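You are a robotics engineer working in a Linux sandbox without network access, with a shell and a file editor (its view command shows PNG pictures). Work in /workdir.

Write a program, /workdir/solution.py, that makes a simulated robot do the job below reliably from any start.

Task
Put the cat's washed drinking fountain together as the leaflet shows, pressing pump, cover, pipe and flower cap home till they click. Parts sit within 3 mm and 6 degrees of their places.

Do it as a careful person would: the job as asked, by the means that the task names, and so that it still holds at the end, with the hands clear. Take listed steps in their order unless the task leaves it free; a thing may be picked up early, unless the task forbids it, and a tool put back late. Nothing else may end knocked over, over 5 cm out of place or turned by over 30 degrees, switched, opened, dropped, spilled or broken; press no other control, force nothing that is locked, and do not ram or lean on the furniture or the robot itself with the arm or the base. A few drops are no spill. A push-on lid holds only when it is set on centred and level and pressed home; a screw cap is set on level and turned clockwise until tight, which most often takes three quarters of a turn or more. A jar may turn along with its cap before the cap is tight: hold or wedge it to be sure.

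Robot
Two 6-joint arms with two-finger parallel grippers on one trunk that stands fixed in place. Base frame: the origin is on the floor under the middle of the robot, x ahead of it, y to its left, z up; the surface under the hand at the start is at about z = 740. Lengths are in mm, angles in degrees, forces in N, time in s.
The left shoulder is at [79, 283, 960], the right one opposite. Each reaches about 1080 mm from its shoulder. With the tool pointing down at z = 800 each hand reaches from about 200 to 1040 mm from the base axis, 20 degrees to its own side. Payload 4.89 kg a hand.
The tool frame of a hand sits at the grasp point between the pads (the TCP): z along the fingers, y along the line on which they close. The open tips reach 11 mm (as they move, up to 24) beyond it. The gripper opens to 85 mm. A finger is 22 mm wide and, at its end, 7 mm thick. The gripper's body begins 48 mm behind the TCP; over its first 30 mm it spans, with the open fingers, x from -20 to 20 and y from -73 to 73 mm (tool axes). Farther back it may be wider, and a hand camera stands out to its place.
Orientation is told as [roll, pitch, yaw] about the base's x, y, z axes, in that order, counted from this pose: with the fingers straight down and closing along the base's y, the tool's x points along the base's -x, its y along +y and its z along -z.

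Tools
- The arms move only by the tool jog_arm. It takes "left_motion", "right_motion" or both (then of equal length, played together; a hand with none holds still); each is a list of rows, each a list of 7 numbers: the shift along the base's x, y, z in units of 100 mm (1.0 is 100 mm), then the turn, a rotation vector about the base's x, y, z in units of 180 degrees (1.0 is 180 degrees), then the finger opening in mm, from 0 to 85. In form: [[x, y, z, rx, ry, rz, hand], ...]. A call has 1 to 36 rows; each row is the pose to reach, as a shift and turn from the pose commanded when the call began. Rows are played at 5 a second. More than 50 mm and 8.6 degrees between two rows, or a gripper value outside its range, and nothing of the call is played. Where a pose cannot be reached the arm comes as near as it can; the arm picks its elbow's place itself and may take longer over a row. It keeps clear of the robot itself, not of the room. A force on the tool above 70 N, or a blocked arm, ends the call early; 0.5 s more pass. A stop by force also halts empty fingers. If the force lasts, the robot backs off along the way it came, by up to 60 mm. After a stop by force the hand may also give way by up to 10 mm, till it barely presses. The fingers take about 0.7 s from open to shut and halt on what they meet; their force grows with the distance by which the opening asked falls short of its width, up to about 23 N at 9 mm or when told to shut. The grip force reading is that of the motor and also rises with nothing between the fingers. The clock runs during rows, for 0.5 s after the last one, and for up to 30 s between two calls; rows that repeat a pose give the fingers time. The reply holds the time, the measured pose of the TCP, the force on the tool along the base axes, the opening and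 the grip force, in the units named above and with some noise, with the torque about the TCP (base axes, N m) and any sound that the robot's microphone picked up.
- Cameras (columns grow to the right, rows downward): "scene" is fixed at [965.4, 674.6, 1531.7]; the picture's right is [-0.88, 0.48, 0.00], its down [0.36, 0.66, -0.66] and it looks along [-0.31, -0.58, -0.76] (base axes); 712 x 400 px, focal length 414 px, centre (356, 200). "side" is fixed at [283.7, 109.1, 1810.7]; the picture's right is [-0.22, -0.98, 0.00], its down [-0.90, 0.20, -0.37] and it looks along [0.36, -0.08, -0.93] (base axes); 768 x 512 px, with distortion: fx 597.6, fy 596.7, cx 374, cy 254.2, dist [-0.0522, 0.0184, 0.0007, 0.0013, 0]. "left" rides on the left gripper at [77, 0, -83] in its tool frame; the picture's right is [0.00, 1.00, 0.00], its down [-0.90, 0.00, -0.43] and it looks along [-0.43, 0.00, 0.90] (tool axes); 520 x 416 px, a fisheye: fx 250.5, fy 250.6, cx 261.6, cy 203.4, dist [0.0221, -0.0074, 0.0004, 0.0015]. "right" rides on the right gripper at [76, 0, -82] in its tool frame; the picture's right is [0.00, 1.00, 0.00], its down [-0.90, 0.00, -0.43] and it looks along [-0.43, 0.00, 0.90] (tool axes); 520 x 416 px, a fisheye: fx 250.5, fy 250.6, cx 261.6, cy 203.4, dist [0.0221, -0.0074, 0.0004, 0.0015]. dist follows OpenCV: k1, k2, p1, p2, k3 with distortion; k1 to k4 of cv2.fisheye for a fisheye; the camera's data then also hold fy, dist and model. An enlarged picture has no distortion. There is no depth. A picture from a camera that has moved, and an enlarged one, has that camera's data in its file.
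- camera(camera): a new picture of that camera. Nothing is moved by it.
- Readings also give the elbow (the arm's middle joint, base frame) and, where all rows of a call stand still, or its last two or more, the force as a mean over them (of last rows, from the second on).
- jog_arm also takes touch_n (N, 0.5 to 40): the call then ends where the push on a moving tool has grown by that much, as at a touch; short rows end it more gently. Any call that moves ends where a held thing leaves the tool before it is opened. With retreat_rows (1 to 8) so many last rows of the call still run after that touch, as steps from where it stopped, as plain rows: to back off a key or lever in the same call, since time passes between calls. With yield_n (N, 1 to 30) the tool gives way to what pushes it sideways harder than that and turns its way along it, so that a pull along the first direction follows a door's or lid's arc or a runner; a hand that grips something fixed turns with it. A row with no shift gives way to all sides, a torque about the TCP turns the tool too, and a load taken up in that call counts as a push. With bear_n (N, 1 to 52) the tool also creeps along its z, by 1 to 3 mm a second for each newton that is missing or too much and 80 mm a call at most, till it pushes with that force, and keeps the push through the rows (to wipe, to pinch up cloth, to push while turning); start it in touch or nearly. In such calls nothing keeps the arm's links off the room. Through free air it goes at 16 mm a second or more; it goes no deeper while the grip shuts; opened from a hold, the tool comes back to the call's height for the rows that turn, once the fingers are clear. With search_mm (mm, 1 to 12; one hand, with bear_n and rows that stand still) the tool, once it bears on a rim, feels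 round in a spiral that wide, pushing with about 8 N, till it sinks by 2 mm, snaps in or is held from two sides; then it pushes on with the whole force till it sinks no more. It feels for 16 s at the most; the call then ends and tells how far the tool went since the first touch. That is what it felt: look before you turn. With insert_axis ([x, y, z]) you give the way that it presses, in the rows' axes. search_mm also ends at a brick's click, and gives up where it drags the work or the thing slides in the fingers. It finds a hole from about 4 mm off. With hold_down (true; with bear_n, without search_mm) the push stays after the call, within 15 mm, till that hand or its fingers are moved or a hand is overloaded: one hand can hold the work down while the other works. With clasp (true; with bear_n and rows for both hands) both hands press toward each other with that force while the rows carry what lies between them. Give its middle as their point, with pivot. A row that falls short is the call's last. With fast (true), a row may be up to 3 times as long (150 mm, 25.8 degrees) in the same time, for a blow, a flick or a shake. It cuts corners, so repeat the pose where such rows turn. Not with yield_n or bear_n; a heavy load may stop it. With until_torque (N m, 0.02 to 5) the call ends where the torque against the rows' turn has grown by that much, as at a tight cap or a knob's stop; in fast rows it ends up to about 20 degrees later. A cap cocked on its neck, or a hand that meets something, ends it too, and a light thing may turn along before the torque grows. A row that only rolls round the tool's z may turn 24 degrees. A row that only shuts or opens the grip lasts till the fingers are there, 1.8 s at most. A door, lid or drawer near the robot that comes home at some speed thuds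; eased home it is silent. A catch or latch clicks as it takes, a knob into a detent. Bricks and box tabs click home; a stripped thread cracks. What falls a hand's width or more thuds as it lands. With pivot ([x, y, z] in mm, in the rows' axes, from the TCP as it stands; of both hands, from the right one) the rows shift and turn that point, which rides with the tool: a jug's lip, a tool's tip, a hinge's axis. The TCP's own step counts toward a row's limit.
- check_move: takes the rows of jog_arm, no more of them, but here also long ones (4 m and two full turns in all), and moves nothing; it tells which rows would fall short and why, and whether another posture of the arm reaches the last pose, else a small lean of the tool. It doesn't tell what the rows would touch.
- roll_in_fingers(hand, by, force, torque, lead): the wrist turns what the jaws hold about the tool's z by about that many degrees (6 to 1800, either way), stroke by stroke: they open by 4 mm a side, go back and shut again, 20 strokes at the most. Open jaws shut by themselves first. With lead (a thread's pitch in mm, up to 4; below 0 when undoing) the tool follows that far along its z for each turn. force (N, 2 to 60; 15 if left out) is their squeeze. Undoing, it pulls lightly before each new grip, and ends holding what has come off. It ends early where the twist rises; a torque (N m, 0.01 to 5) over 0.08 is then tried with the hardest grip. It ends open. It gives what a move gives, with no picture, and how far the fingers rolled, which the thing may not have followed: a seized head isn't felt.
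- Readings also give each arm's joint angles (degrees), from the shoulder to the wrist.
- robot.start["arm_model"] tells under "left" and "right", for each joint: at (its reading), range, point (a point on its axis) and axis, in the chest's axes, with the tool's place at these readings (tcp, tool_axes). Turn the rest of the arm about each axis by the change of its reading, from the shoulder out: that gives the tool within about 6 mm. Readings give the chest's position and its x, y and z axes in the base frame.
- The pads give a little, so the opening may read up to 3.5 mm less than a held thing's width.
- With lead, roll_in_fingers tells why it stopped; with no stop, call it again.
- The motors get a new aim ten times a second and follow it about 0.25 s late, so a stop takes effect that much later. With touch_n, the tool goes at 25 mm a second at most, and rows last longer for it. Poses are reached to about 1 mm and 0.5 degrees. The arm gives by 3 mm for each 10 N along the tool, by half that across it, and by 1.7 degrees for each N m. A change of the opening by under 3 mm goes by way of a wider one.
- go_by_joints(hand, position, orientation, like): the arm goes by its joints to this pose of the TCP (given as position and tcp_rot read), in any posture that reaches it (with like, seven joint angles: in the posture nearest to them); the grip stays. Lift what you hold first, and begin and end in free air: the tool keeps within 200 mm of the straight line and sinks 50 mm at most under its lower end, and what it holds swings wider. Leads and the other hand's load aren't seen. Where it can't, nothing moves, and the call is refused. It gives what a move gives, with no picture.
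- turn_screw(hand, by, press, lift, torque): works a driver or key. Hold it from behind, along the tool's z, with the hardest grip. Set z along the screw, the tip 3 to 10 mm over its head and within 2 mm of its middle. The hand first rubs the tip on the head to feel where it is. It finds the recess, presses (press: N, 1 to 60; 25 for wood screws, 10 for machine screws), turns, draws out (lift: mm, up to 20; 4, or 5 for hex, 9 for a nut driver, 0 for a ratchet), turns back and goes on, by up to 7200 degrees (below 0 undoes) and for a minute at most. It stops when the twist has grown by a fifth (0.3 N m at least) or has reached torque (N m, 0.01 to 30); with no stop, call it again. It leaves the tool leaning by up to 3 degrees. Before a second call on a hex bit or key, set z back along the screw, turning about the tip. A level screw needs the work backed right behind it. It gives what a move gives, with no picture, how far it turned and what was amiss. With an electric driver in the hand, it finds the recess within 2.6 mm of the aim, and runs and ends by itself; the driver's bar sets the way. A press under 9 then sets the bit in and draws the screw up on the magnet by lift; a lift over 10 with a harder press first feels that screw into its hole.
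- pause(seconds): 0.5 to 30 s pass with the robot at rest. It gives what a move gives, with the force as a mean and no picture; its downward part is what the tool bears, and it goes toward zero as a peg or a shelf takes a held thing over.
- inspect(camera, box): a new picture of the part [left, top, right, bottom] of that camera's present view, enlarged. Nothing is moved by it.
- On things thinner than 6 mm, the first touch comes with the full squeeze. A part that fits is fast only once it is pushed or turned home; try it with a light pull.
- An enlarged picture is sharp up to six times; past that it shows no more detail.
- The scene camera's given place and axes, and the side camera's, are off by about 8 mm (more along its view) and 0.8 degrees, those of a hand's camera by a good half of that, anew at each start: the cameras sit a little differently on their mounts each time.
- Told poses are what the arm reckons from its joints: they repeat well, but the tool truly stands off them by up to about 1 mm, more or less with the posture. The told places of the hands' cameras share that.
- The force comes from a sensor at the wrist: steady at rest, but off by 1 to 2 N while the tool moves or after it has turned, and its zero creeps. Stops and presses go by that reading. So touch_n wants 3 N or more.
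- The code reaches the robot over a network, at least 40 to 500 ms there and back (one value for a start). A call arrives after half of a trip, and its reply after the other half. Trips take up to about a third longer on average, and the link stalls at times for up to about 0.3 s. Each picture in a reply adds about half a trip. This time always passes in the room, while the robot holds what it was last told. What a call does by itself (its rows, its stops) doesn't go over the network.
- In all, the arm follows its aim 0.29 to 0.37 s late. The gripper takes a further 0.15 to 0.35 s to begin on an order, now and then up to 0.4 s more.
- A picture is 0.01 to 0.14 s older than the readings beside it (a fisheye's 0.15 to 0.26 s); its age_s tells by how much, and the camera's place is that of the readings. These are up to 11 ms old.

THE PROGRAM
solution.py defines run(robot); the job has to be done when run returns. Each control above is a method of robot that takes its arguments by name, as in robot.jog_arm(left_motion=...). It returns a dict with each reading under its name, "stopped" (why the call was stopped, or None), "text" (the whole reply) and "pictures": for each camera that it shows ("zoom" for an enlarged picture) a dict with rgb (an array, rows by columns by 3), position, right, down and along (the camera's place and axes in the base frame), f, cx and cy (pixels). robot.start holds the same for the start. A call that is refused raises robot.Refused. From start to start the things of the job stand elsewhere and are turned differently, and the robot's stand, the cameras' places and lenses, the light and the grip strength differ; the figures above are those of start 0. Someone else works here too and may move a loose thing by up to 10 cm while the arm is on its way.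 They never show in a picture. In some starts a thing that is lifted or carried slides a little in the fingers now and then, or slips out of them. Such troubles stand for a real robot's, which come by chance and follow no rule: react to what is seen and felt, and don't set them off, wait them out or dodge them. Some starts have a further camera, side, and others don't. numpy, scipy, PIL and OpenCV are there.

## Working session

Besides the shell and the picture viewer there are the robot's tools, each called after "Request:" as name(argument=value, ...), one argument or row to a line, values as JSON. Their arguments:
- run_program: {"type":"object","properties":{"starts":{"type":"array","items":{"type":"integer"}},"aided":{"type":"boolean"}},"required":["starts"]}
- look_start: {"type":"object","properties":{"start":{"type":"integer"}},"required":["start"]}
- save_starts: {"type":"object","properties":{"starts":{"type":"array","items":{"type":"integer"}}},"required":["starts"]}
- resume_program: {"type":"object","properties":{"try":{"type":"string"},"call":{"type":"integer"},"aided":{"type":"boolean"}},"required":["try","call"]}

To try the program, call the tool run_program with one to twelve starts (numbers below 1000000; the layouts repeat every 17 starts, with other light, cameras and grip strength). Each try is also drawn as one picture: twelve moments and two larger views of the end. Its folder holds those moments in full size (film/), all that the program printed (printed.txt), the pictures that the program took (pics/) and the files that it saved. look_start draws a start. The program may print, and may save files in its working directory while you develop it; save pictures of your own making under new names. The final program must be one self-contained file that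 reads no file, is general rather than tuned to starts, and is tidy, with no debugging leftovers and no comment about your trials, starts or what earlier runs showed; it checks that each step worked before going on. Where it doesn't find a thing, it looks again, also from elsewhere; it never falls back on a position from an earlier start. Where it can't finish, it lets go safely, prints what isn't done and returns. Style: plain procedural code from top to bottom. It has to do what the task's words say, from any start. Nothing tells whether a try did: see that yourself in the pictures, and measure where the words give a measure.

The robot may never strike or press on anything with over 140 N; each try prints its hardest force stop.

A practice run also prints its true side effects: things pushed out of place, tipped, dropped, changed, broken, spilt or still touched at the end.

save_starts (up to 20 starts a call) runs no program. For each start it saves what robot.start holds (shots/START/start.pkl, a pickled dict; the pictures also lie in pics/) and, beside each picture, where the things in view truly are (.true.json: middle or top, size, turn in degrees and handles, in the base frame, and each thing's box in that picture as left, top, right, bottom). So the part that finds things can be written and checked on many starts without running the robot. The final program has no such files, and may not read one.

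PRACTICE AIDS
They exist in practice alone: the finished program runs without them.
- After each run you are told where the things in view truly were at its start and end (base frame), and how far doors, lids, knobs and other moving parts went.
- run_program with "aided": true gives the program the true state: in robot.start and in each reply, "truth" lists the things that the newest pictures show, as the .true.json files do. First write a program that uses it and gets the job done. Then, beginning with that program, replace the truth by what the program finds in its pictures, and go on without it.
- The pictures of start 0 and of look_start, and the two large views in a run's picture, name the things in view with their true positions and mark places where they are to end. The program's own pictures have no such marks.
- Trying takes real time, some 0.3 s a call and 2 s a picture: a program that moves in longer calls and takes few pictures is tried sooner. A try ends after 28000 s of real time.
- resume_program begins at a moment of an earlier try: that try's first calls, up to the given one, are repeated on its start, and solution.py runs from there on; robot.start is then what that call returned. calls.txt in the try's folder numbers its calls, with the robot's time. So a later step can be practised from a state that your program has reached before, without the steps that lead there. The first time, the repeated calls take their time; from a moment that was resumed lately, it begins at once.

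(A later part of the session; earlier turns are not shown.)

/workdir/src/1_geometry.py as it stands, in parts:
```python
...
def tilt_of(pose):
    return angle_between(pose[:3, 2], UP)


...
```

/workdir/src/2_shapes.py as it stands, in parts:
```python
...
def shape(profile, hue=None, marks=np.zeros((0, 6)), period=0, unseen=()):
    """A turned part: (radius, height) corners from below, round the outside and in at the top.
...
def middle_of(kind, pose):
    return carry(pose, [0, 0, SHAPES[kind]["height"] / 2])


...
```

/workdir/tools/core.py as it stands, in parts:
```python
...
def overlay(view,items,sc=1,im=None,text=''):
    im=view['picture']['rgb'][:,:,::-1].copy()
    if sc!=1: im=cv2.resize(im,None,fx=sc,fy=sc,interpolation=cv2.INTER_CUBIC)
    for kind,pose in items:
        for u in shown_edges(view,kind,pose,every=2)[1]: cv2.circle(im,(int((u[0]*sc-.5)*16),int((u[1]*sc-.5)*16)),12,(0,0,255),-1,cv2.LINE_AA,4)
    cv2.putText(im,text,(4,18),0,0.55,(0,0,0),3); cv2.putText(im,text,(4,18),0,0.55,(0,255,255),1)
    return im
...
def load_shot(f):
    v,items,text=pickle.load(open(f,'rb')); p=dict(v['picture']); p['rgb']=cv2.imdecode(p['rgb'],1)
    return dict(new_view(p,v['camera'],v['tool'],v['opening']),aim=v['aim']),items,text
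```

```bash
cd /workdir; cat exp/e14.py; cat runs/039_start15/log.txt | cut -c1-330 | head -40; cat runs/037_start15/log.txt | cut -c1-600 | head -12
```

```text
def run(robot):
    job = {"robot": robot, "reply": robot.start, "arms": {hand: new_arm(robot.start, hand) for hand in HANDS}, 'clicked': set(), 'pushed': None}
    restore(job); hand = 'left'; a = job['arms'][hand]; job['clicked'] = {'motor', 'cover', 'pipe'}; job['pushed'] = 'cap'
    az = posture(a, a['aim'])[0]; R = turn([0, 0, az])
    top = np.r_[a['aim'][:2, 3], 889.0]
    tool = frame(top) @ tip_on_axis(0, az, 0, 0, 0)
    move(job, hand, shifted(tool, 15 * UP), shifted(tool, 2 * UP), pace=10)
    centre_aim(job, hand)
    def go(*dz, pause=False):
        r = jog(job, hand, [shifted(a['aim'], d * UP) for d in dz]) if dz else robot.pause(seconds=2)
        if 'left_mean force' not in r: r = robot.pause(seconds=0.6)
        out.append(np.r_[np.array(r['left_mean force']) @ R, (r['left_position'] - a['aim'][:3, 3]) @ R])
    def recentre():
        P = []
        for dz in (2, -2, 2, -2):
            P.append(jog(job, hand, [shifted(a['aim'], dz * UP)] * 2)['left_position'])
        a['aim'] = a['aim'].copy(); goal = a['aim'].copy(); goal[:2, 3] = np.mean(P, 0)[:2]
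        jog(job, hand, [goal] * 2)
    S = lambda d: (d, d, d)
    plans = {'steps+holds': [S(-1)] * 6 + [S(0)] * 3 + [()] * 2 + [(0,) * 20] + [S(1)] * 6,
             'one row': [S(-1), (-5,), (), S(0), (5,), S(1)],
             'ramp': [S(-1), (-1, -2, -3, -4, -5), (), S(0), (1, 2, 3, 4, 5), S(1)],
             'slow ramp': [S(-1), tuple(-np.arange(1, 21) / 4), (), S(0), tuple(np.arange(1, 21) / 4), S(1)],
             'single rows': [(-1,)] * 6 + [(1,)] * 6}
    for name, plan in plans.items():
        out = []
        for dz in plan: go(*dz)
        o = np.array(out); o[:, :3] -= o[0, :3]
        note(name, job['clicked'], '\n', o.T.round(1)); recentre()
    move(job, hand, shifted(a['aim'], 45 * UP))
[19 331s] centred [ 0.07 -0.04  0.53] [0.07 0.14 0.  ] [-0.07 -0.06 -0.12]
[35 360s]    jog {} F [0.8, 0.1, -0.6] w 0.0 z 913.8 {'heard': 'snap'}
[37 363s] steps+holds {'pipe', 'motor', 'cover', 'cap'} 
 [[ 0.   0.   0.  -0.  -0.2 -0.4 -0.4 -0.3 -0.3 -0.3 -0.3 -0.3 -0.4  0.2 -0.1 -0.1 -0.2 -0. ]
 [ 0.  -0.1 -0.1 -0.2 -0.2 -0.1 -0.1 -0.2 -0.3 -0.3 -0.2 -0.1 -0.  -0.3 -0.2 -0.2 -0.3 -0.2]
 [ 0.   0.2  0.5  2.6  4.8  6.7  6.7  6.6  6.6  6.6  6.5  6.5  5.1  3.2  1.2 -0.  -0.2 -0.4]
 [-0.3 -0.1  0.   0.   0.2  0.4  0.4  0.4  0.4  0.4  0.5  0.5  0.6  0.2  0.2  0.1 -0.   0.2]
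 [-0.  -0.2 -0.2 -0.2 -0.2 -0.3 -0.3 -0.3 -0.3 -0.3 -0.4 -0.4 -0.4 -0.2 -0.2 -0.1 -0.1 -0.3]
 [-0.2 -0.3  0.2  1.   2.   2.9  2.9  2.9  2.9  2.9  2.9  2.9  1.9  1.   0.2 -0.  -0.2  0.1]]
[50 381s] one row {'pipe', 'motor', 'cover', 'cap'} 
 [[ 0.  -0.7 -0.6 -0.5  0.1  0.1]
 [ 0.   0.2  0.1  0.1  0.1  0. ]
 [ 0.   5.3  5.3  5.2 -0.5 -0.4]
 [ 0.1  0.2  0.2  0.2  0.2 -0. ]
 [-0.1  0.1  0.1  0.1 -0.2 -0.3]
 [-0.1  2.8  2.8  2.8 -0.4 -0. ]]
[63 401s] ramp {'pipe', 'motor', 'cover', 'cap'} 
 [[ 0.  -0.7 -0.6 -0.5 -0.2 -0.2]
 [ 0.   0.3  0.3  0.3  0.1  0.1]
 [ 0.   6.1  6.1  6.  -0.1 -0.1]
 [-0.   0.5  0.5  0.5 -0.  -0.1]
 [ 0.1 -0.4 -0.4 -0.4  0.1  0.2]
 [-0.1  2.9  2.9  2.9 -0.   0.3]]
[76 426s] slow ramp {'pipe', 'motor', 'cover', 'cap'} 
 [[ 0.  -0.4 -0.4 -0.4 -0.1 -0.1]
 [ 0.   0.4  0.3  0.2  0.1  0.1]
 [ 0.   6.3  6.3  6.3 -0.  -0.2]
 [-0.   0.1  0.1  0.1  0.2  0.1]
 [ 0.1 -0.  -0.1 -0.1 -0.3 -0.3]
 [-0.   2.9  2.9  2.9 -0.1  0.1]]
[105 461s] single rows {'pipe', 'motor', 'cover', 'cap'} 
 [[ 0.   0.1  0.1  0.2  0.2 -0.1 -0.1  0.   0.1  0.3  0.1  0.2]
 [ 0.   0.   0.2  0.1  0.1  0.2  0.1  0.1  0.  -0.1 -0.   0.1]
 [ 0.   0.   0.2  2.5  4.5  6.2  4.6  2.6  0.1 -0.4 -0.6 -0.6]
 [-0.1 -0.3 -0.1 -0.   0.1  0.2  0.4  0.2  0.3  0.3  0.4  0.4]
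 [ 0.   0.1  0.  -0.1 -0.1 -0.2 -0.2 -0.2 -0.2 -0.2 -0.2 -0.2]
 [ 0.2 -0.  -0.3  0.6  1.6  2.5  1.6  0.6 -0.3 -0.1 -0.2 -0.2]]
[0 0s] start [647.3 -89.7 916.9]
[19 332s] centred [ 0.04 -0.01  0.14] [0.05 0.13 0.  ] [-0.14 -0.19  0.06]
[33 352s]    jog {} F [0.7, 0.0, -0.3] w 0.0 z 913.6 {'heard': 'snap'}
[34 354s] lean 0 off 0 {'pipe', 'motor', 'cover', 'cap'} 
 [[ 0.  -0.  -0.2 -0.2  0.  -0.1 -0.2 -0.4 -0.6  0.  -0.  -0.   0.1 -0.   0. ]
 [ 0.1 -0.1 -0.2  0.1  0.1  0.2  0.1  0.1  0.2 -0.5 -0.3  0.   0.1  0.2  0. ]
 [ 0.  -0.   0.   0.2  0.6  2.7  4.6  6.4  8.1  6.9  4.8  3.1  1.   0.  -0.1]
 [-0.   0.1  0.1 -0.1 -0.1 -0.1  0.1  0.3  0.6  0.2  0.4  0.4  0.3  0.4  0.4]
 [-0.2 -0.2 -0.  -0.1 -0.1 -0.2 -0.2 -0.2 -0.2  0.2  0.1  0.  -0.  -0.2 -0.2]
 [ 0.4  0.2  0.4  0.1  0.4  1.3  2.3  3.2  4.1  3.2  2.2  1.3  0.4  0.2  0.5]
 [ 0.2 -0.2 -0.  -0.1 -0.4 -0.4 -0.4 -0.3  0.1 -0.2 -0.3 -0.5  0.1 -0.3 -0.4]]
[53 380s] centred [0.01 0.02 0.2 ] [0.11 0.09 0.  ] [-0.22  0.12 -0.1 ]
```

```bash
cd /workdir; grep -v "truth\|checkpoint" runs/029_start1/log.txt | cut -c1-260 | head -230 | tail -190
```

```text
[66 137s] plan impeller left 23.1 lean 1 pitch 0 35.9
[68 140s] loose impeller 0.69 [665.97  35.41 753.98] 0.0
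[70 143s] loose impeller 0.67 [665.46  35.61 754.73] 0.0
[73 151s] gripped impeller 21.8 21.8 miss [ 0.13 -0.01  0.44]
[76 155s] held impeller 0.65 [ 0.86 -0.03 41.65] moved [ 0.72 -0.07 -0.32] [ 0.43 -0.13  0.  ]
[78 158s] sight bowl 0.55 [-0.17  0.37 -0.08] [ 719.29 -160.1   752.75]
[79 158s] mate motor 0.84 [-0.01 -0.15 -0.05] [-0.09 -0.15  0.  ]
[81 162s] held impeller 0.67 [-1.94 -0.17 44.82] moved [-2.8  -0.15  3.18] [ 0.62 -0.86 -0.  ]
[82 164s] settle [-0.23  0.13  0.  ] [0.14 0.11 0.01]
[83 164s] held impeller 0.65 [ 0.58 -0.14 42.07] moved [ 2.51  0.04 -2.76] [-0.33  0.86  0.01]
[84 167s] settle [-0.01  0.04  0.  ] [ 0.07 -0.15 -0.  ]
[85 167s] held impeller 0.67 [ 0.84 -0.08 41.74] moved [ 0.26  0.05 -0.33] [-0.24 -0.03 -0.  ]
[85 167s] above impeller [-0.3   0.09  2.71]
[90 176s] ease impeller 1:0.2/0.1/0.0@27.9 2:-0.3/-0.2/1.4@27.4 3:-0.8/-0.3/3.5@27.2 4:-1.4/0.0/5.6@27.0 
[90 176s] SETBACK the impeller doesn't go in
[93 181s] sight bowl 0.56 [0.18 0.01 0.17] [ 719.48 -160.1   752.92]
[94 181s] mate motor 0.82 [-0.13  0.09 -0.14] [-0.08 -0.12  0.  ]
[96 185s] held impeller 0.66 [ 0.73 -0.08 41.9 ] moved [-0.11  0.    0.16] [0.04 0.05 0.  ]
[97 188s] settle [-0.09 -0.05 -0.  ] [-0.12 -0.06  0.  ]
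[98 188s] held impeller 0.67 [ 0.86 -0.06 41.73] moved [ 0.13  0.02 -0.17] [-0.09 -0.02 -0.  ]
[98 188s] above impeller [-0.06  0.21  2.65]
[103 196s] ease impeller 1:-0.3/0.5/0.7@28.3 2:-0.9/-0.3/2.6@27.8 3:-1.5/-0.4/4.5@27.5 4:-2.0/-0.1/6.8@27.3 
[103 196s] SETBACK the impeller doesn't go in
[106 202s] sight bowl 0.57 [-0.27  0.    0.08] [ 719.21 -160.09  753.  ]
[107 202s] mate motor 0.83 [ 0.04 -0.14 -0.27] [-0.12 -0.15  0.  ]
[109 205s] held impeller 0.66 [ 0.8  -0.08 41.78] moved [-0.06 -0.01  0.05] [ 0.06 -0.02 -0.  ]
[110 208s] settle [ 0.38 -0.12 -0.  ] [ 0.27 -0.12  0.  ]
[111 208s] held impeller 0.67 [ 0.84 -0.04 41.73] moved [ 0.04  0.03 -0.05] [-0.08 -0.01 -0.  ]
[111 208s] above impeller [-0.49 -0.03  2.77]
[119 221s] ease impeller 1:0.4/-0.0/0.1@28.3 2:-0.2/0.3/1.8@27.4 3:-3.2/-0.2/3.7@27.2 2:-0.6/0.1/0.3@27.2 3:-0.7/0.3/2.8@27.1 4:-0.0/0.8/0.0@24.1 5:0.2/0.2/-0.4@23.2 
[120 223s] down impeller [-0.69  0.67  2.47]
[124 230s] placed impeller 0.71 [ 0.6  -0.2   0.62] 1.2 0
[124 230s] plan cover right 24.8 lean 28 pitch 0 53.7
[127 239s] loose cover 0.67 [ 438.28 -140.15  750.92] 28.0
[129 242s] loose cover 0.66 [ 438.32 -140.56  749.92] 27.7
[132 251s] gripped cover 40.1 21.7 miss [ 0.    0.29 -0.05]
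[135 255s] held cover 0.76 [-0.49  0.04 26.26] moved [-0.43  0.23  0.68] [ 0.4 -0.1  0. ]
[137 259s] sight bowl 0.52 [ 0.44 -0.26 -0.15] [ 719.65 -160.35  752.85]
[138 259s] mate motor 0.75 [ 0.18  0.15 -0.41] [-0.03 -0.17  0.  ]
[140 263s] held cover 0.8 [-0.41  0.05 26.17] moved [ 0.08  0.01 -0.09] [-0.05 -0.04 -0.  ]
[141 265s] settle [-0.63 -0.09 -0.  ] [-0.3   0.01  0.  ]
[142 268s] settle [ 0.57  0.31 -0.  ] [-0.3   0.01  0.  ]
[143 270s] settle [-0.53 -0.19 -0.  ] [-0.3   0.01  0.  ]
[144 270s] held cover 0.81 [-0.4   0.04 26.17] moved [ 0.02 -0.01 -0.  ] [0.02 0.04 0.  ]
[144 270s] above cover [0.52 0.31 2.58]
[152 282s]    jog {} F [-1.4, 2.0, 3.6] w 40.1 z 806.8 {'heard': 'snap'}
[152 282s] ease cover 1:0.2/0.2/-0.7@12.3 2:-0.1/0.1/0.0@11.6 3:-0.7/0.4/-0.2@9.9 4:-0.8/0.4/0.2@8.9 5:-1.0/0.2/0.3@7.9 6:-0.7/-0.1/2.5@7.7 7:-1.5/0.2/4.9@6.8 snap
[152 282s] down cover [-0.28  0.37 -0.22]
[156 289s] placed cover 0.72 [-0.74  0.1   1.31] 0.1 0
[156 289s] plan sleeve right 0.3 lean 0 pitch 0 72.7
[158 292s] loose sleeve 0.81 [590.45  -2.66 752.7 ] 0.1
[160 295s] loose sleeve 0.78 [590.3   -2.63 752.44] 0.0
[163 304s] gripped sleeve 58.1 21.6 miss [0.21 0.24 0.01]
[166 308s] held sleeve 0.78 [-0.16  0.   29.49] moved [-0.31  0.1   0.53] [ 0.46 -0.28  0.  ]
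[168 311s] sight bowl 0.47 [ 0.22  0.22 -0.03] [ 719.87 -160.14  752.82]
[169 311s] mate cover 0.72 [-0.26 -0.    0.15] [-0.05 -0.05  0.  ]
[171 314s] held sleeve 0.81 [-0.1   0.   29.44] moved [ 0.06  0.   -0.05] [-0.02  0.07  0.  ]
[172 317s] settle [0.32 0.17 0.  ] [ 0.08  0.18 -0.  ]
[173 317s] held sleeve 0.82 [-0.11  0.   29.44] moved [-0.01 -0.    0.  ] [-0.01 -0.01 -0.  ]
[173 317s] above sleeve [-0.22 -0.21  2.34]
[179 327s] ease sleeve 1:-0.3/0.1/-0.3@27.6 2:-0.2/0.1/0.3@26.3 3:-0.1/0.0/0.2@24.8 4:-0.1/-0.2/0.0@23.7 5:-0.3/-0.3/-0.1@22.6 
[180 331s] down sleeve [ 0.18 -0.21  2.14]
[184 338s] placed sleeve 0.81 [ 0.55  0.02 -0.13] 0.2 0
[184 338s] plan pipe right 0.3 lean 0 pitch 0 32
[186 341s] loose pipe 0.69 [ 433.77 -224.57  752.5 ] 0.1
[188 344s] loose pipe 0.71 [ 434.02 -224.6   752.47] 0.1
[191 353s] gripped pipe 17.3 21.6 miss [0.43 0.17 0.02]
[194 357s] held pipe 0.61 [ 0.41  0.42 76.57] moved [0.2  0.5  0.24] [-0.25 -0.21 -0.  ]
[196 361s] sight bowl 0.57 [-0.32 -0.   -0.  ] [ 719.55 -160.14  752.82]
[197 361s] mate cover 0.69 [ 0.02 -0.    0.5 ] [-0.04 -0.27  0.  ]
[199 364s] held pipe 0.61 [ 0.44  0.45 76.67] moved [0.02 0.04 0.1 ] [-0.13  0.1  -0.  ]
[200 367s] settle [-0.52 -0.04  0.  ] [-0.2  -0.15  0.  ]
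[201 369s] settle [ 0.48  0.66 -0.  ] [-0.2  -0.15  0.  ]
[202 371s] settle [-0.02 -0.34  0.  ] [-0.02  0.31 -0.  ]
[203 371s] held pipe 0.61 [ 0.47  0.43 76.61] moved [ 0.04 -0.03 -0.06] [-0.   -0.06  0.  ]
[203 371s] above pipe [0.42 0.33 2.37]
[212 386s] ease pipe 1:0.2/-0.5/-0.2@85.5 2:-0.1/-0.6/0.0@84.5 3:0.3/0.1/0.2@83.6 4:-0.1/-0.5/0.1@82.4 5:-0.5/-0.7/-0.2@80.9 6:0.2/-0.4/0.2@79.9 7:0.2/-0.4/0.2@78.4 8:-0.3/-0.6/-0.1@77.6 
[212 386s] down pipe [0.28 0.36 4.17]
[216 392s] placed pipe 0.73 [ 0.39 -0.18  1.71] 0.2 0
[218 394s] sight bowl 0.58 [ 0.1  -0.35 -0.02] [ 719.65 -160.49  752.8 ]
[219 394s] mate pipe 0.63 [0.68 0.16 0.17] [-0.15  0.14  0.  ]
[256 455s] ease pipe 1:-0.3/0.1/-0.3@7.5 2:-1.1/0.6/-0.9@6.4 1:-0.0/0.5/0.0@7.1 2:-0.3/1.1/0.3@6.1 1:0.1/0.9/-0.1@7.2 0:-0.3/0.4/-0.3@8.1 1:0.1/-0.0/-0.2@7.2 2:0.2/0.3/-0.2@6.1 3:-0.0/0.9/2.2@5.8 2:-0.2/0.7/0.4@6.0 1:-0.1/0.4/0.2@7.1 2:-0.3/0.9/0.0@6.0 1:-0.7/
[258 458s] SETBACK the pipe didn't click
[263 465s] sight bowl 0.57 [-0.24  0.12  0.09] [ 719.41 -160.37  752.88]
[264 465s] mate pipe 0.63 [ 0.22 -0.23  0.17] [-0.09  0.16  0.  ]
[276 488s]    jog {} F [-0.6, 0.1, 4.0] w 0.0 z 904.9 {'heard': 'snap'}
[276 488s] ease pipe 1:-0.1/0.2/0.3@7.1 2:0.4/0.3/0.0@6.0 3:0.3/-0.5/2.7@5.7 2:0.3/-0.7/0.7@5.9 1:0.1/-0.0/-0.3@7.0 2:0.4/-0.1/-0.1@6.1 3:0.1/-0.0/1.9@5.8 4:-0.6/0.1/3.3@4.9 snap
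[278 490s] plan tray right 16.2 lean 8 pitch 8 41.9
[280 493s] loose tray 0.74 [860.78 -18.76 753.47] 0.0
[282 496s] loose tray 0.72 [861.1  -18.72 752.77] 0.0
[285 504s] gripped tray 26.9 21.7 miss [-0.17  0.09 -0.1 ]
[288 508s] held tray 0.65 [ 4.06  0.17 35.25] moved [0.29 0.34 0.4 ] [-0.06 -0.27  0.01]
[290 511s] sight bowl 0.52 [ 0.76  0.54 -0.19] [ 720.17 -159.83  752.69]
[291 511s] mate pipe 0.6 [-0.9   0.18  0.09] [-0.01 -0.08  0.  ]
[293 514s] held tray 0.66 [ 4.09  0.16 35.31] moved [ 0.03 -0.01  0.06] [-0.02  0.08  0.  ]
[294 517s] settle [-0.13  0.38 -0.  ] [ 0.07 -0.17 -0.05]
[295 519s] settle [-0.13 -0.52 -0.  ] [ 0.07 -0.17 -0.05]
[296 522s] settle [-0.03  0.48  0.  ] [ 0.07 -0.17 -0.05]
[297 522s] held tray 0.66 [ 4.08  0.13 35.27] moved [-0.01 -0.03 -0.04] [-0.02  0.01  0.  ]
[297 522s] above tray [-0.06 -0.55  2.41]
[315 550s] ease tray 1:0.1/-0.0/-0.2@17.4 2:-0.3/-0.0/-0.4@16.1 3:0.0/0.2/-0.4@14.7 4:-0.8/0.8/-0.5@13.7 3:-0.4/0.2/-0.1@14.8 4:-0.2/0.3/-0.2@13.6 5:-0.2/0.5/0.4@12.1 4:-0.6/0.3/0.0@14.0 3:0.0/0.6/-0.3@14.9 2:-0.0/0.3/-0.3@16.7 3:0.1/0.2/0.6@15.2 4:0.4/0.6/-0.
[316 558s] down tray [-0.56  0.65  1.71]
[320 564s] placed tray 0.65 [-0.45  0.37  0.17] 0.1 0.1
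[320 564s] plan pod right 12.4 lean 1 pitch 0 59.8
[322 570s] loose pod 0.72 [ 389.56 -204.93  753.01] 0.0
[324 573s] loose pod 0.67 [ 389.66 -205.14  752.11] 0.0
[327 581s] gripped pod 45.6 22.3 miss [ 0.56  0.35 -0.25]
[330 585s] held pod 0.72 [ 0.3   0.09 28.24] moved [-0.41  0.42  0.56] [-0.61 -0.01  0.  ]
[332 589s] sight bowl 0.57 [-0.38 -0.44  0.22] [ 719.8  -160.27  752.91]
[333 589s] mate tray 0.62 [-0.02  0.92 -0.03] [-0.1   0.03  0.  ]
[335 593s] held pod 0.72 [ 0.41  0.12 28.15] moved [ 0.1   0.03 -0.1 ] [ 0.05  0.06 -0.  ]
[336 596s] settle [-0.18 -0.2  -0.  ] [0.13 0.03 0.  ]
[337 596s] held pod 0.74 [ 0.37  0.08 28.27] moved [-0.04 -0.05  0.12] [ 0.03  0.02 -0.  ]
[337 596s] above pod [0.25 0.1  2.32]
[343 606s] ease pod 1:0.3/0.3/0.4@42.4 2:-0.2/0.7/0.2@41.2 3:-0.5/-0.6/-0.1@39.6 4:-0.7/-0.3/-0.4@38.5 5:-0.9/-0.1/-0.1@37.6 
[343 606s] down pod [0.25 0.1  1.42]
[347 612s] placed pod 0.64 [ 0.08 -0.15 -0.39] 0.1 0
[347 612s] plan pod left 33.1 lean 21 pitch 24 59.8
[350 621s] loose pod 0.75 [908.44 212.27 750.96] 29.6
[352 624s] loose pod 0.78 [908.17 212.48 751.31] 29.5
[355 632s] gripped pod 45.9 21.7 miss [-0.17  0.24  0.24]
[358 636s] held pod 0.71 [ 9.54  0.52 29.54] moved [-0.53  0.61  0.11] [-1.09 -0.96  0.49]
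[360 640s] sight bowl 0.72 [-0.37 -0.5   0.22] [ 719.43 -160.77  753.13]
[361 640s] mate tray 0.7 [-0.02  0.49 -0.  ] [-0.15 -0.02  0.  ]
[363 644s] held pod 0.73 [ 9.55  0.52 29.55] moved [ 0.   -0.    0.01] [ 0.   -0.04  0.  ]
[364 647s] settle [-0.18 -0.28 -0.  ] [0.07 0.03 0.  ]
[365 647s] held pod 0.74 [ 9.51  0.49 29.57] moved [-0.03 -0.03  0.02] [ 0.06 -0.05 -0.02]
[365 647s] above pod [0.17 0.21 2.63]
[371 657s] ease pod 1:-0.0/-0.2/-1.2@45.3 2:-0.0/-0.2/-1.1@43.7 3:-0.2/-0.5/-1.6@42.6 4:-0.3/-0.9/-0.5@41.7 5:-0.3/-1.0/-0.7@40.4 
[371 657s] down pod [0.07 0.11 1.33]
[375 663s] placed pod 0.55 [ 0.44  0.66 -0.45] 0.2 0
[375 663s] plan pod left 24.5 lean 32 pitch 32 59.8
[377 668s] loose pod 0.75 [1010.64  163.5   740.95] 0.0
[379 671s] loose pod 0.73 [1011.12  163.65  740.35] 0.1
[382 679s] gripped pod 45.6 21.9 miss [ 0.21 -0.12 -0.03]
[385 683s] held pod 0.73 [13.02  0.2  27.56] moved [-0.25  0.14 -0.2 ] [ 0.06 -0.23 -0.04]
[385 683s] aside pod [ 567.38 -121.22  783.13] True
[387 693s]    jog {'touch_n': 6} F [-0.1, 0.4, 0.8] w 45.6 z 782.7 {'stopped': 'stopped in row 22 (left hand): the force on the tool changed by as muc'}
[390 700s] plan pod right 16.5 lean 0 pitch 0 59.8
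[393 708s] loose pod 0.71 [ 570.51 -123.37  752.6 ] 0.0
[395 711s] loose pod 0.71 [ 570.27 -123.38  752.3 ] 0.0
[398 719s] gripped pod 45.6 22.0 miss [-0.26  0.69  0.06]
[400 723s]    jog {} F [0.6, 0.1, 0.3] w 0.0 z 939.7 {'stopped': 'stopped in row 5 (right hand): the held thing left the tool; the comma', 'heard': 'thud'}
[400 723s] SETBACK the right arm was stopped: stopped in row 5 (right hand): the held thing left the tool; the commanded pose is now the measured one
[419 744s] found lid 0.73 [ 591. -302.  767.] 0
[419 744s] found collar 0.84 [712. 122. 760.] 1
[419 744s] found cap 0.83 [769. 195. 756.] 41
[419 744s] found ring 0.82 [ 412. -376.  761.] 1
[419 744s] found pod 0.73 [536. -25. 755.] 17
[419 744s] plan pod right 20.9 lean 17 pitch 0 59.8
[422 760s] loose pod 0.72 [537.41 -26.54 747.56] 17.8
[424 762s] loose pod 0.77 [537.39 -26.43 747.46] 17.8
[427 770s] gripped pod 45.9 20.7 miss [-0.34 -0.28  0.05]
[430 774s] held pod 0.76 [-0.17 -0.06 28.51] moved [ 0.19 -0.14  0.42] [ 0.64  0.55 -0.  ]
[432 778s] sight bowl 0.58 [ 0.24  0.82 -0.49] [ 719.67 -159.96  752.64]
[433 778s] mate tray 0.65 [-0.04 -0.61 -0.11] [-0.21 -0.25  0.  ]
[435 782s] held pod 0.69 [-0.15 -0.02 28.52] moved [0.02 0.04 0.01] [-0.04  0.07  0.  ]
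[436 784s] settle [-0.26  0.14 -0.  ] [ 0.21 -0.05  0.01]
[437 784s] held pod 0.74 [-0.15 -0.02 28.51] moved [-0.    0.   -0.01] [-0. -0.  0.]
[437 784s] above pod [ 0.24 -0.24  3.15]
[443 794s] ease pod 1:0.5/-0.1/0.0@42.5 2:0.4/-0.6/0.0@41.3 3:0.3/0.1/-0.1@40.3 4:0.6/0.3/-0.5@39.3 5:-0.3/-0.2/-0.3@38.3 
[443 794s] down pod [-0.07 -0.29  2.15]
[447 801s] placed pod 0.59 [-0.82 -0.24  1.09] 1.7 0
[447 801s] plan lid right 3.7 lean 0 pitch 0 43.9
[449 804s] loose lid 0.79 [ 590.42 -302.85  753.48] 0.0
[451 807s] loose lid 0.67 [ 590.33 -302.7   752.58] 0.0
[454 815s] gripped lid 28.9 21.6 miss [-0.22  0.1   0.26]
[457 819s] held lid 0.65 [-0.45  0.25 35.28] moved [-0.04  0.23  0.46] [-0.05  0.05 -0.  ]
[459 823s] sight bowl 0.53 [ 0.42 -0.04 -0.32] [ 720.09 -160.    752.32]
[460 823s] mate pipe 0.61 [-0.18  0.07  0.02] [ 0.01 -0.11  0.  ]
[462 827s] held lid 0.69 [-0.31  0.29 41.57] moved [0.14 0.04 6.29] [ 0.08  0.11 -0.  ]
[463 830s] settle [-0.38 -0.4   0.  ] [ 0.12 -0.04  0.13]
[464 832s] settle [0.42 0.7  0.  ] [ 0.12 -0.04  0.13]
[465 834s] settle [-0.48 -0.2  -0.  ] [ 0.12 -0.04  0.13]
[466 834s] held lid 0.69 [-0.28  0.3  41.57] moved [ 0.03  0.01 -0.  ] [ 0.03 -0.05  0.  ]
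[466 834s] above lid [0.42 0.12 2.51]
[490 872s] ease lid 1:0.8/-1.0/0.3@22.7 0:0.6/-1.0/-0.6@24.1 -1:0.3/-0.7/-0.7@25.6 -2:-0.2/-0.2/0.0@27.0 -1:0.3/-0.8/0.6@25.3 -2:0.7/-0.5/0.3@26.8 -3:0.1/-1.0/-0.5@27.6 -4:0.1/-0.8/0.1@28.9 -5:-0.3/-0.7/0.3@30.5 -6:0.4/-0.7/0.1@31.9 -7:-0.2/-0.2/-0.4@32.5 -6:0
[490 872s] SETBACK the lid doesn't go in
[493 876s] sight bowl 0.54 [ 0.19 -0.06  0.45] [ 720.28 -160.05  752.77]
[494 876s] mate pipe 0.59 [ 0.04  0.1  -0.01] [-0.   -0.11  0.  ]
[496 880s] held lid 0.69 [-0.3   0.29 41.58] moved [-0.02 -0.01  0.02] [-0.05  0.08 -0.  ]
[497 882s] settle [-0.37 -0.04 -0.  ] [ 0.11 -0.08  0.13]
[498 882s] held lid 0.68 [-0.28  0.3  41.57] moved [ 0.02  0.   -0.01] [ 0.05 -0.09  0.  ]
[498 882s] above lid [ 0.29 -0.03  2.66]
[522 920s] ease lid 1:-0.5/-0.2/-0.3@23.3 0:-0.4/-0.3/-0.5@24.9 1:-0.6/0.0/-0.8@23.4 0:-0.5/-0.3/-0.8@24.8 -1:-0.4/-0.2/-0.9@26.2 0:-0.4/-0.8/-0.4@24.6 -1:-0.4/-0.4/-1.1@25.9 -2:-0.6/0.7/-0.7@27.4 -3:-0.3/0.2/-1.1@28.2 -2:-0.2/0.4/-0.6@27.1 -1:-0.8/0.5/-0.7@26
[522 920s] SETBACK the lid doesn't go in
[525 924s] sight bowl 0.53 [ 0.23 -0.05 -0.09] [ 720.51 -160.1   752.68]
[526 924s] mate pipe 0.58 [-0.04 -0.02  0.04] [ 0.03 -0.12  0.  ]
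[528 928s] held lid 0.69 [-0.3   0.31 41.58] moved [-0.02  0.01  0.01] [-0.03  0.06 -0.  ]
[529 931s] settle [-0.16 -0.34  0.  ] [-0.07  0.15  0.01]
```

```bash
cd /workdir; for s in 1 3 5 7 12 16; do echo "== $s"; grep -h "calibrated\|ease impeller\|above impeller\|down impeller\|placed impeller\|loose impeller\|plan impeller" runs/029_start$s/log.txt | cut -c1-200; done
```

```text
== 1
[9 20s] calibrated left [-5.48 -1.28 -4.17] [0.86 0.25 0.03] [ 719.48 -160.4   752.89] 0.61
[18 42s] calibrated right [ 0.14  0.63 -1.16] [ 0.73 -0.41 -0.  ] [ 719.8  -160.31  752.87] 0.57
[66 137s] plan impeller left 23.1 lean 1 pitch 0 35.9
[68 140s] loose impeller 0.69 [665.97  35.41 753.98] 0.0
[70 143s] loose impeller 0.67 [665.46  35.61 754.73] 0.0
[85 167s] above impeller [-0.3   0.09  2.71]
[90 176s] ease impeller 1:0.2/0.1/0.0@27.9 2:-0.3/-0.2/1.4@27.4 3:-0.8/-0.3/3.5@27.2 4:-1.4/0.0/5.6@27.0 
[98 188s] above impeller [-0.06  0.21  2.65]
[103 196s] ease impeller 1:-0.3/0.5/0.7@28.3 2:-0.9/-0.3/2.6@27.8 3:-1.5/-0.4/4.5@27.5 4:-2.0/-0.1/6.8@27.3 
[111 208s] above impeller [-0.49 -0.03  2.77]
[119 221s] ease impeller 1:0.4/-0.0/0.1@28.3 2:-0.2/0.3/1.8@27.4 3:-3.2/-0.2/3.7@27.2 2:-0.6/0.1/0.3@27.2 3:-0.7/0.3/2.8@27.1 4:-0.0/0.8/0.0@24.1 5:0.2/0.2/-0.4@23.2 
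[120 223s] down impeller [-0.69  0.67  2.47]
[124 230s] placed impeller 0.71 [ 0.6  -0.2   0.62] 1.2 0
== 3
[9 18s] calibrated right [ 3.25  4.58 -3.68] [-0.34  0.   -0.13] [521.97 294.95 752.67] 0.58
[18 40s] calibrated left [ 9.32 -4.28  0.28] [0.06 0.03 0.31] [521.84 294.85 752.53] 0.59
[66 135s] plan impeller left 15.5 lean 1 pitch 0 35.9
[68 139s] loose impeller 0.7 [409.56 565.73 754.17] 0.0
[70 142s] loose impeller 0.64 [408.79 565.01 754.47] 0.0
[85 168s] above impeller [-0.08 -0.24  2.41]
[91 178s] ease impeller 1:-0.3/0.3/-0.1@31.1 2:0.1/-0.1/-0.3@30.1 3:-0.5/0.0/0.3@28.1 4:-0.3/0.0/0.2@27.2 5:1.1/0.4/1.8@26.8 
[92 181s] down impeller [ 0.12 -0.24  2.61]
[96 188s] placed impeller 0.73 [-0.07 -0.14  1.1 ] 1.1 0
== 5
[9 18s] calibrated left [-0.53 -3.39  0.82] [-0.24 -0.2   0.08] [ 719.29 -160.34  752.66] 0.57
[18 38s] calibrated right [ 0.74  3.18 -6.51] [-0.48 -0.16 -0.  ] [ 718.13 -160.21  751.98] 0.56
[64 113s] plan impeller left 23.0 lean 0 pitch 0 35.9
[66 116s] loose impeller 0.68 [672.17 105.74 742.68] 0.0
[68 118s] loose impeller 0.65 [671.39 105.87 742.61] 0.0
[83 139s] above impeller [0.31 0.37 2.26]
[89 148s] ease impeller 1:-0.2/-0.1/0.2@31.3 2:0.1/-0.0/-0.2@30.2 3:-0.1/-0.1/-0.5@29.3 4:-0.3/0.1/-0.3@28.6 5:-0.0/-0.1/0.6@26.8 
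[90 150s] down impeller [0.81 0.27 2.16]
[94 156s] placed impeller 0.71 [-0.3  -0.61  0.13] 0.7 0
== 7
[9 19s] calibrated left [ 4.64  1.6  -3.3 ] [-0.25 -0.05 -0.22] [ 648.48 -230.36  752.32] 0.62
[18 39s] calibrated right [ 1.05 -5.03  1.32] [-0.45  0.11  0.21] [ 649.22 -230.42  751.1 ] 0.54
[89 169s] plan impeller right 29.7 lean 55 pitch 24 35.9
[91 176s] loose impeller 0.53 [614.03  25.68 741.  ] 75.3
[93 179s] loose impeller 0.56 [612.46  27.02 745.26] 77.7
[104 208s] plan impeller right 15.4 lean 0 pitch 0 35.9
[106 211s] loose impeller 0.7 [ 511.23 -210.5   753.28] 0.0
[108 213s] loose impeller 0.65 [ 510.3  -210.41  753.49] 0.0
[124 237s] above impeller [0.03 0.35 1.99]
[130 246s] ease impeller 1:-0.2/-0.3/0.3@28.7 2:-0.0/-1.3/0.1@27.6 3:0.1/-0.3/0.0@26.7 4:-0.7/-0.8/0.1@25.6 5:-0.1/-1.2/3.1@25.1 
[131 248s] down impeller [0.53 0.55 1.79]
[135 255s] placed impeller 0.69 [0.05 0.05 1.72] 0.8 0
== 12
[9 18s] calibrated left [-5.31  1.71  5.79] [-0.17 -0.02 -0.11] [ 718.53 -232.15  751.37] 0.63
[18 38s] calibrated right [-5.43 -7.16 11.67] [ 0.   -0.05  0.17] [ 718.27 -233.18  751.82] 0.24
[36 69s] calibrated left [-5.73  1.78  5.66] [-0.2  -0.03 -0.08] [ 718.56 -232.42  751.43] 0.61
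[45 89s] calibrated right [-4.48 -7.29 11.35] [0.07 0.09 0.01] [ 718.16 -231.55  750.1 ] 0.28
[66 131s] calibrated left [-5.18  1.97  5.02] [-0.19 -0.03 -0.05] [ 718.47 -232.    752.1 ] 0.6
[75 150s] calibrated right [-4.4  -7.03 12.15] [ 0.07 -0.11  0.24] [ 718.29 -232.19  752.07] 0.27
[91 175s] calibrated left [-5.26  1.42  5.23] [-0.21  0.   -0.13] [ 718.14 -231.7   751.73] 0.61
[100 195s] calibrated right [-4.38 -6.07 13.24] [ 0.04 -0.04  0.16] [ 719.82 -232.11  751.78] 0.3
[116 220s] calibrated left [-5.21  2.19  5.34] [-0.19 -0.06 -0.08] [ 718.69 -231.92  751.9 ] 0.62
[125 240s] calibrated right [-4.33 -6.64 12.68] [ 0.06 -0.05  0.24] [ 719.05 -232.12  751.84] 0.3
[141 265s] calibrated left [-4.92  2.18  5.  ] [-0.16 -0.13  0.01] [ 718.48 -231.88  752.26] 0.63
[150 284s] calibrated right [-4.18 -6.63 12.2 ] [ 0.07 -0.11  0.25] [ 718.77 -232.37  751.55] 0.28
[168 313s] calibrated left [-5.19  1.59  5.92] [-0.2  -0.08 -0.04] [ 718.64 -231.86  751.24] 0.61
[177 333s] calibrated right [-6.75 -8.71 11.73] [-0.46  0.66 -0.83] [ 719.2  -231.69  751.85] 0.31
[193 358s] calibrated left [-5.01  1.76  5.69] [-0.18 -0.09 -0.03] [ 718.38 -232.07  751.38] 0.62
[202 378s] calibrated right [-4.75 -7.33 11.49] [-0.05  0.13 -0.08] [ 718.16 -231.83  750.98] 0.27
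== 16
[9 19s] calibrated left [-0.1  -5.57 -5.75] [-0.12 -0.27  0.03] [ 719.33 -160.31  752.36] 0.59
[18 39s] calibrated right [  3.16  10.01 -11.03] [ 1.09 -0.19  0.04] [ 719.49 -160.59  752.1 ] 0.45
[64 122s] plan impeller left 23.2 lean 1 pitch 0 35.9
[66 125s] loose impeller 0.67 [ 470.67 -105.49  742.35] 0.0
[68 128s] loose impeller 0.67 [ 469.71 -104.87  742.41] 0.0
[83 150s] above impeller [0.37 0.39 2.21]
[89 159s] ease impeller 1:-0.0/-0.1/-0.4@29.8 2:0.0/-0.2/-0.3@28.9 3:0.0/-0.2/0.1@27.2 4:0.8/-0.2/1.8@26.7 5:1.5/-0.6/2.8@26.1 
[90 161s] down impeller [ 0.91 -0.56  2.42]
[94 167s] placed impeller 0.72 [ 0.28 -0.26  0.69] 0.9 0
```

```bash
cd /workdir; cat tools/core.py; cat > tools/t20.py <<'EOF'
import sys,glob,re,collections
sys.path.insert(0,'tools')
from core import *
import pickle
D=collections.defaultdict(list)
for d in sorted(glob.glob('runs/0*_start*')):
    if not os.path.exists(d+'/log.txt'): continue
    log=open(d+'/log.txt').read()
    for f in sorted(glob.glob(d+'/s*_loose.jpg')):
        v,items,text=pickle.load(open(f[:5+len(d)]+'.pkl','rb'))
        kind,pose=items[0]; sc=float(text.split()[-1])
        if sc<0.5 or tilt_of(pose)>1: continue
        z=pose[2,3]; g=752 if z>746.5 else 740
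        if z>760: continue
        sight=middle_of(kind,pose)-v['camera'][:3,3]; dist=np.linalg.norm(sight)
        m=re.findall(r'calibrated (\w+) .*?\] .*?\] \[(.*?)\] ([\d.]+)',log)
        if not m or min(float(x[2]) for x in m)<0.5: continue
        zb=np.mean([float(x[1].split()[2]) for x in m])-752
        D[kind].append((dist,(z-g-zb)/-sight[2]*100,z-g,zb))
for k,a in D.items():
    a=np.array(a); n=a[:,0]<230
    print(k,'near',n.sum(),a[n].mean(0).round(2),a[n,1].std().round(2),'far',(~n).sum(),a[~n].mean(0).round(2),a[~n,1].std().round(2))
EOF
python tools/t20.py
```

```text
import glob,sys,pickle,json,time
sys.path.insert(0,'/workdir/tools'); from mont import mont
for _f in sorted(glob.glob('/workdir/src/[1-9]_*.py')): exec(compile(open(_f).read(),_f,'exec'))
np.set_printoptions(precision=2,suppress=True,linewidth=170)
def overlay(view,items,sc=1,im=None,text=''):
    im=view['picture']['rgb'][:,:,::-1].copy()
    if sc!=1: im=cv2.resize(im,None,fx=sc,fy=sc,interpolation=cv2.INTER_CUBIC)
    for kind,pose in items:
        for u in shown_edges(view,kind,pose,every=2)[1]: cv2.circle(im,(int((u[0]*sc-.5)*16),int((u[1]*sc-.5)*16)),12,(0,0,255),-1,cv2.LINE_AA,4)
    cv2.putText(im,text,(4,18),0,0.55,(0,0,0),3); cv2.putText(im,text,(4,18),0,0.55,(0,255,255),1)
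    return im
NAMES={'pump motor':'motor','pump impeller':'impeller','pump cover':'cover','foam sleeve':'sleeve','riser pipe':'pipe','filter tray':'tray','carbon filter pod':'pod','fountain lid':'lid','leaf collar':'collar','petal ring':'ring','flower cap':'cap','fountain bowl':'bowl','fountain parts board':'board','cat fountain leaflet':'leaflet'}
def truth_of(s):
    T={}
    for g in glob.glob(f'/workdir/shots/{s%17}/pics/*.true.json'):
        for t in json.load(open(g))['things']: T[(t['name'],tuple(t['centre']))]=dict(t,kind=NAMES.get(t['name'],t['name']))
    return list(T.values())
VERB=[False]
def note(*a):
    if VERB[0] or a[0] not in ('cand',): print(*a)
def snapshot(*a): pass
def load_shot(f):
    v,items,text=pickle.load(open(f,'rb')); p=dict(v['picture']); p['rgb']=cv2.imdecode(p['rgb'],1)
    return dict(new_view(p,v['camera'],v['tool'],v['opening']),aim=v['aim']),items,textTraceback (most recent call last):
  File "/workdir/tools/t20.py", line 7, in <module>
    if not os.path.exists(d+'/log.txt'): continue
           ^^
NameError: name 'os' is not defined. Did you forget to import 'os'?
```

```bash
cd /workdir; sed -i 's/^import glob,sys,pickle,json,time/import glob,sys,pickle,json,time,os/' tools/core.py; python tools/t20.py; ls runs/029_start1/*.jpg | head -40 | xargs -n1 basename | tr '\n' ' '
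```

```text
motor near 7 [158.82  -0.31   0.02   0.45] 0.43 far 8 [267.61   0.02   0.4    0.36] 0.22
impeller near 6 [161.24   1.3    2.25   0.44] 0.44 far 6 [268.28   0.7    2.23   0.44] 0.19
sleeve near 5 [158.88  -0.18   0.33   0.59] 0.15 far 5 [265.32   0.18   1.04   0.59] 0.16
pipe near 5 [187.08  -0.06   0.49   0.59] 0.16 far 5 [240.35  -0.01   0.56   0.59] 0.17
tray near 5 [159.22  -0.04   0.53   0.59] 0.27 far 5 [272.02   0.24   1.2    0.59] 0.09
pod near 11 [154.61  -0.17   0.4    0.61] 0.39 far 11 [279.4    0.12   0.9    0.61] 0.2
lid near 3 [162.24   0.06   0.71   0.65] 0.38 far 3 [268.41   0.27   1.33   0.65] 0.19
ring near 3 [157.63   0.67   1.55   0.65] 0.4 far 3 [272.82   0.84   2.84   0.65] 0.13
cap near 2 [156.97   0.23   0.83   0.53] 0.23 far 2 [272.49   0.33   1.37   0.53] 0.13
cover near 3 [162.56   0.24   0.77   0.44] 0.19 far 5 [276.96   0.62   1.83   0.15] 0.14
collar near 2 [156.63   0.21   0.8    0.6 ] 0.21 far 2 [286.03   0.4    1.57   0.6 ] 0.1
s000_survey.jpg s001_survey.jpg s002_survey.jpg s003_survey.jpg s004_survey.jpg s005_survey.jpg s006_survey.jpg s007_survey.jpg s008_survey.jpg s009_survey.jpg s010_survey.jpg s011_survey.jpg s012_loose.jpg s013_loose.jpg s014_held.jpg s015_sight.jpg s016_held.jpg s017_held.jpg s018_placed.jpg s019_loose.jpg s020_loose.jpg s021_held.jpg s022_sight.jpg s023_mate.jpg s024_held.jpg s025_held.jpg s026_held.jpg s027_sight.jpg s028_mate.jpg s029_held.jpg s030_held.jpg s031_sight.jpg s032_mate.jpg s033_held.jpg s034_held.jpg s035_placed.jpg s036_loose.jpg s037_loose.jpg s038_held.jpg s039_sight.jpg 
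```

```bash
cd /workdir; cat tools/mont.py | head -20; python - <<'EOF'
import sys; sys.path.insert(0,'tools')
from core import *
ims=[]
for n in (20,21,23,35):
    v,items,text=load_shot(f'runs/029_start1/s{n:03d}.pkl')
    raw=v['picture']['rgb'][:,:,::-1]; o=overlay(v,items,text=text)
    sc=480/raw.shape[0]
    ims.append(np.vstack([cv2.resize(x,(480,480),interpolation=cv2.INTER_AREA) for x in (raw,o)]))
cv2.imwrite('v/a.png',np.hstack(ims))
EOF
```

```text
import sys, cv2, numpy as np
def mont(files, out, cols, scale=1.0):
    ims=[cv2.imread(f) if isinstance(f,str) else f for f in files]
    ims=[i for i in ims if i is not None]
    h=max(i.shape[0] for i in ims); w=max(i.shape[1] for i in ims)
    rows=(len(ims)+cols-1)//cols
    M=np.zeros((rows*h,cols*w,3),np.uint8)
    for k,i in enumerate(ims):
        r,c=divmod(k,cols); M[r*h:r*h+i.shape[0],c*w:c*w+i.shape[1]]=i
    if scale!=1: M=cv2.resize(M,None,fx=scale,fy=scale,interpolation=cv2.INTER_AREA if scale<1 else cv2.INTER_CUBIC)
    cv2.imwrite(out,M)
if __name__=='__main__':
    mont(sys.argv[4:],sys.argv[1],int(sys.argv[2]),float(sys.argv[3]))
```

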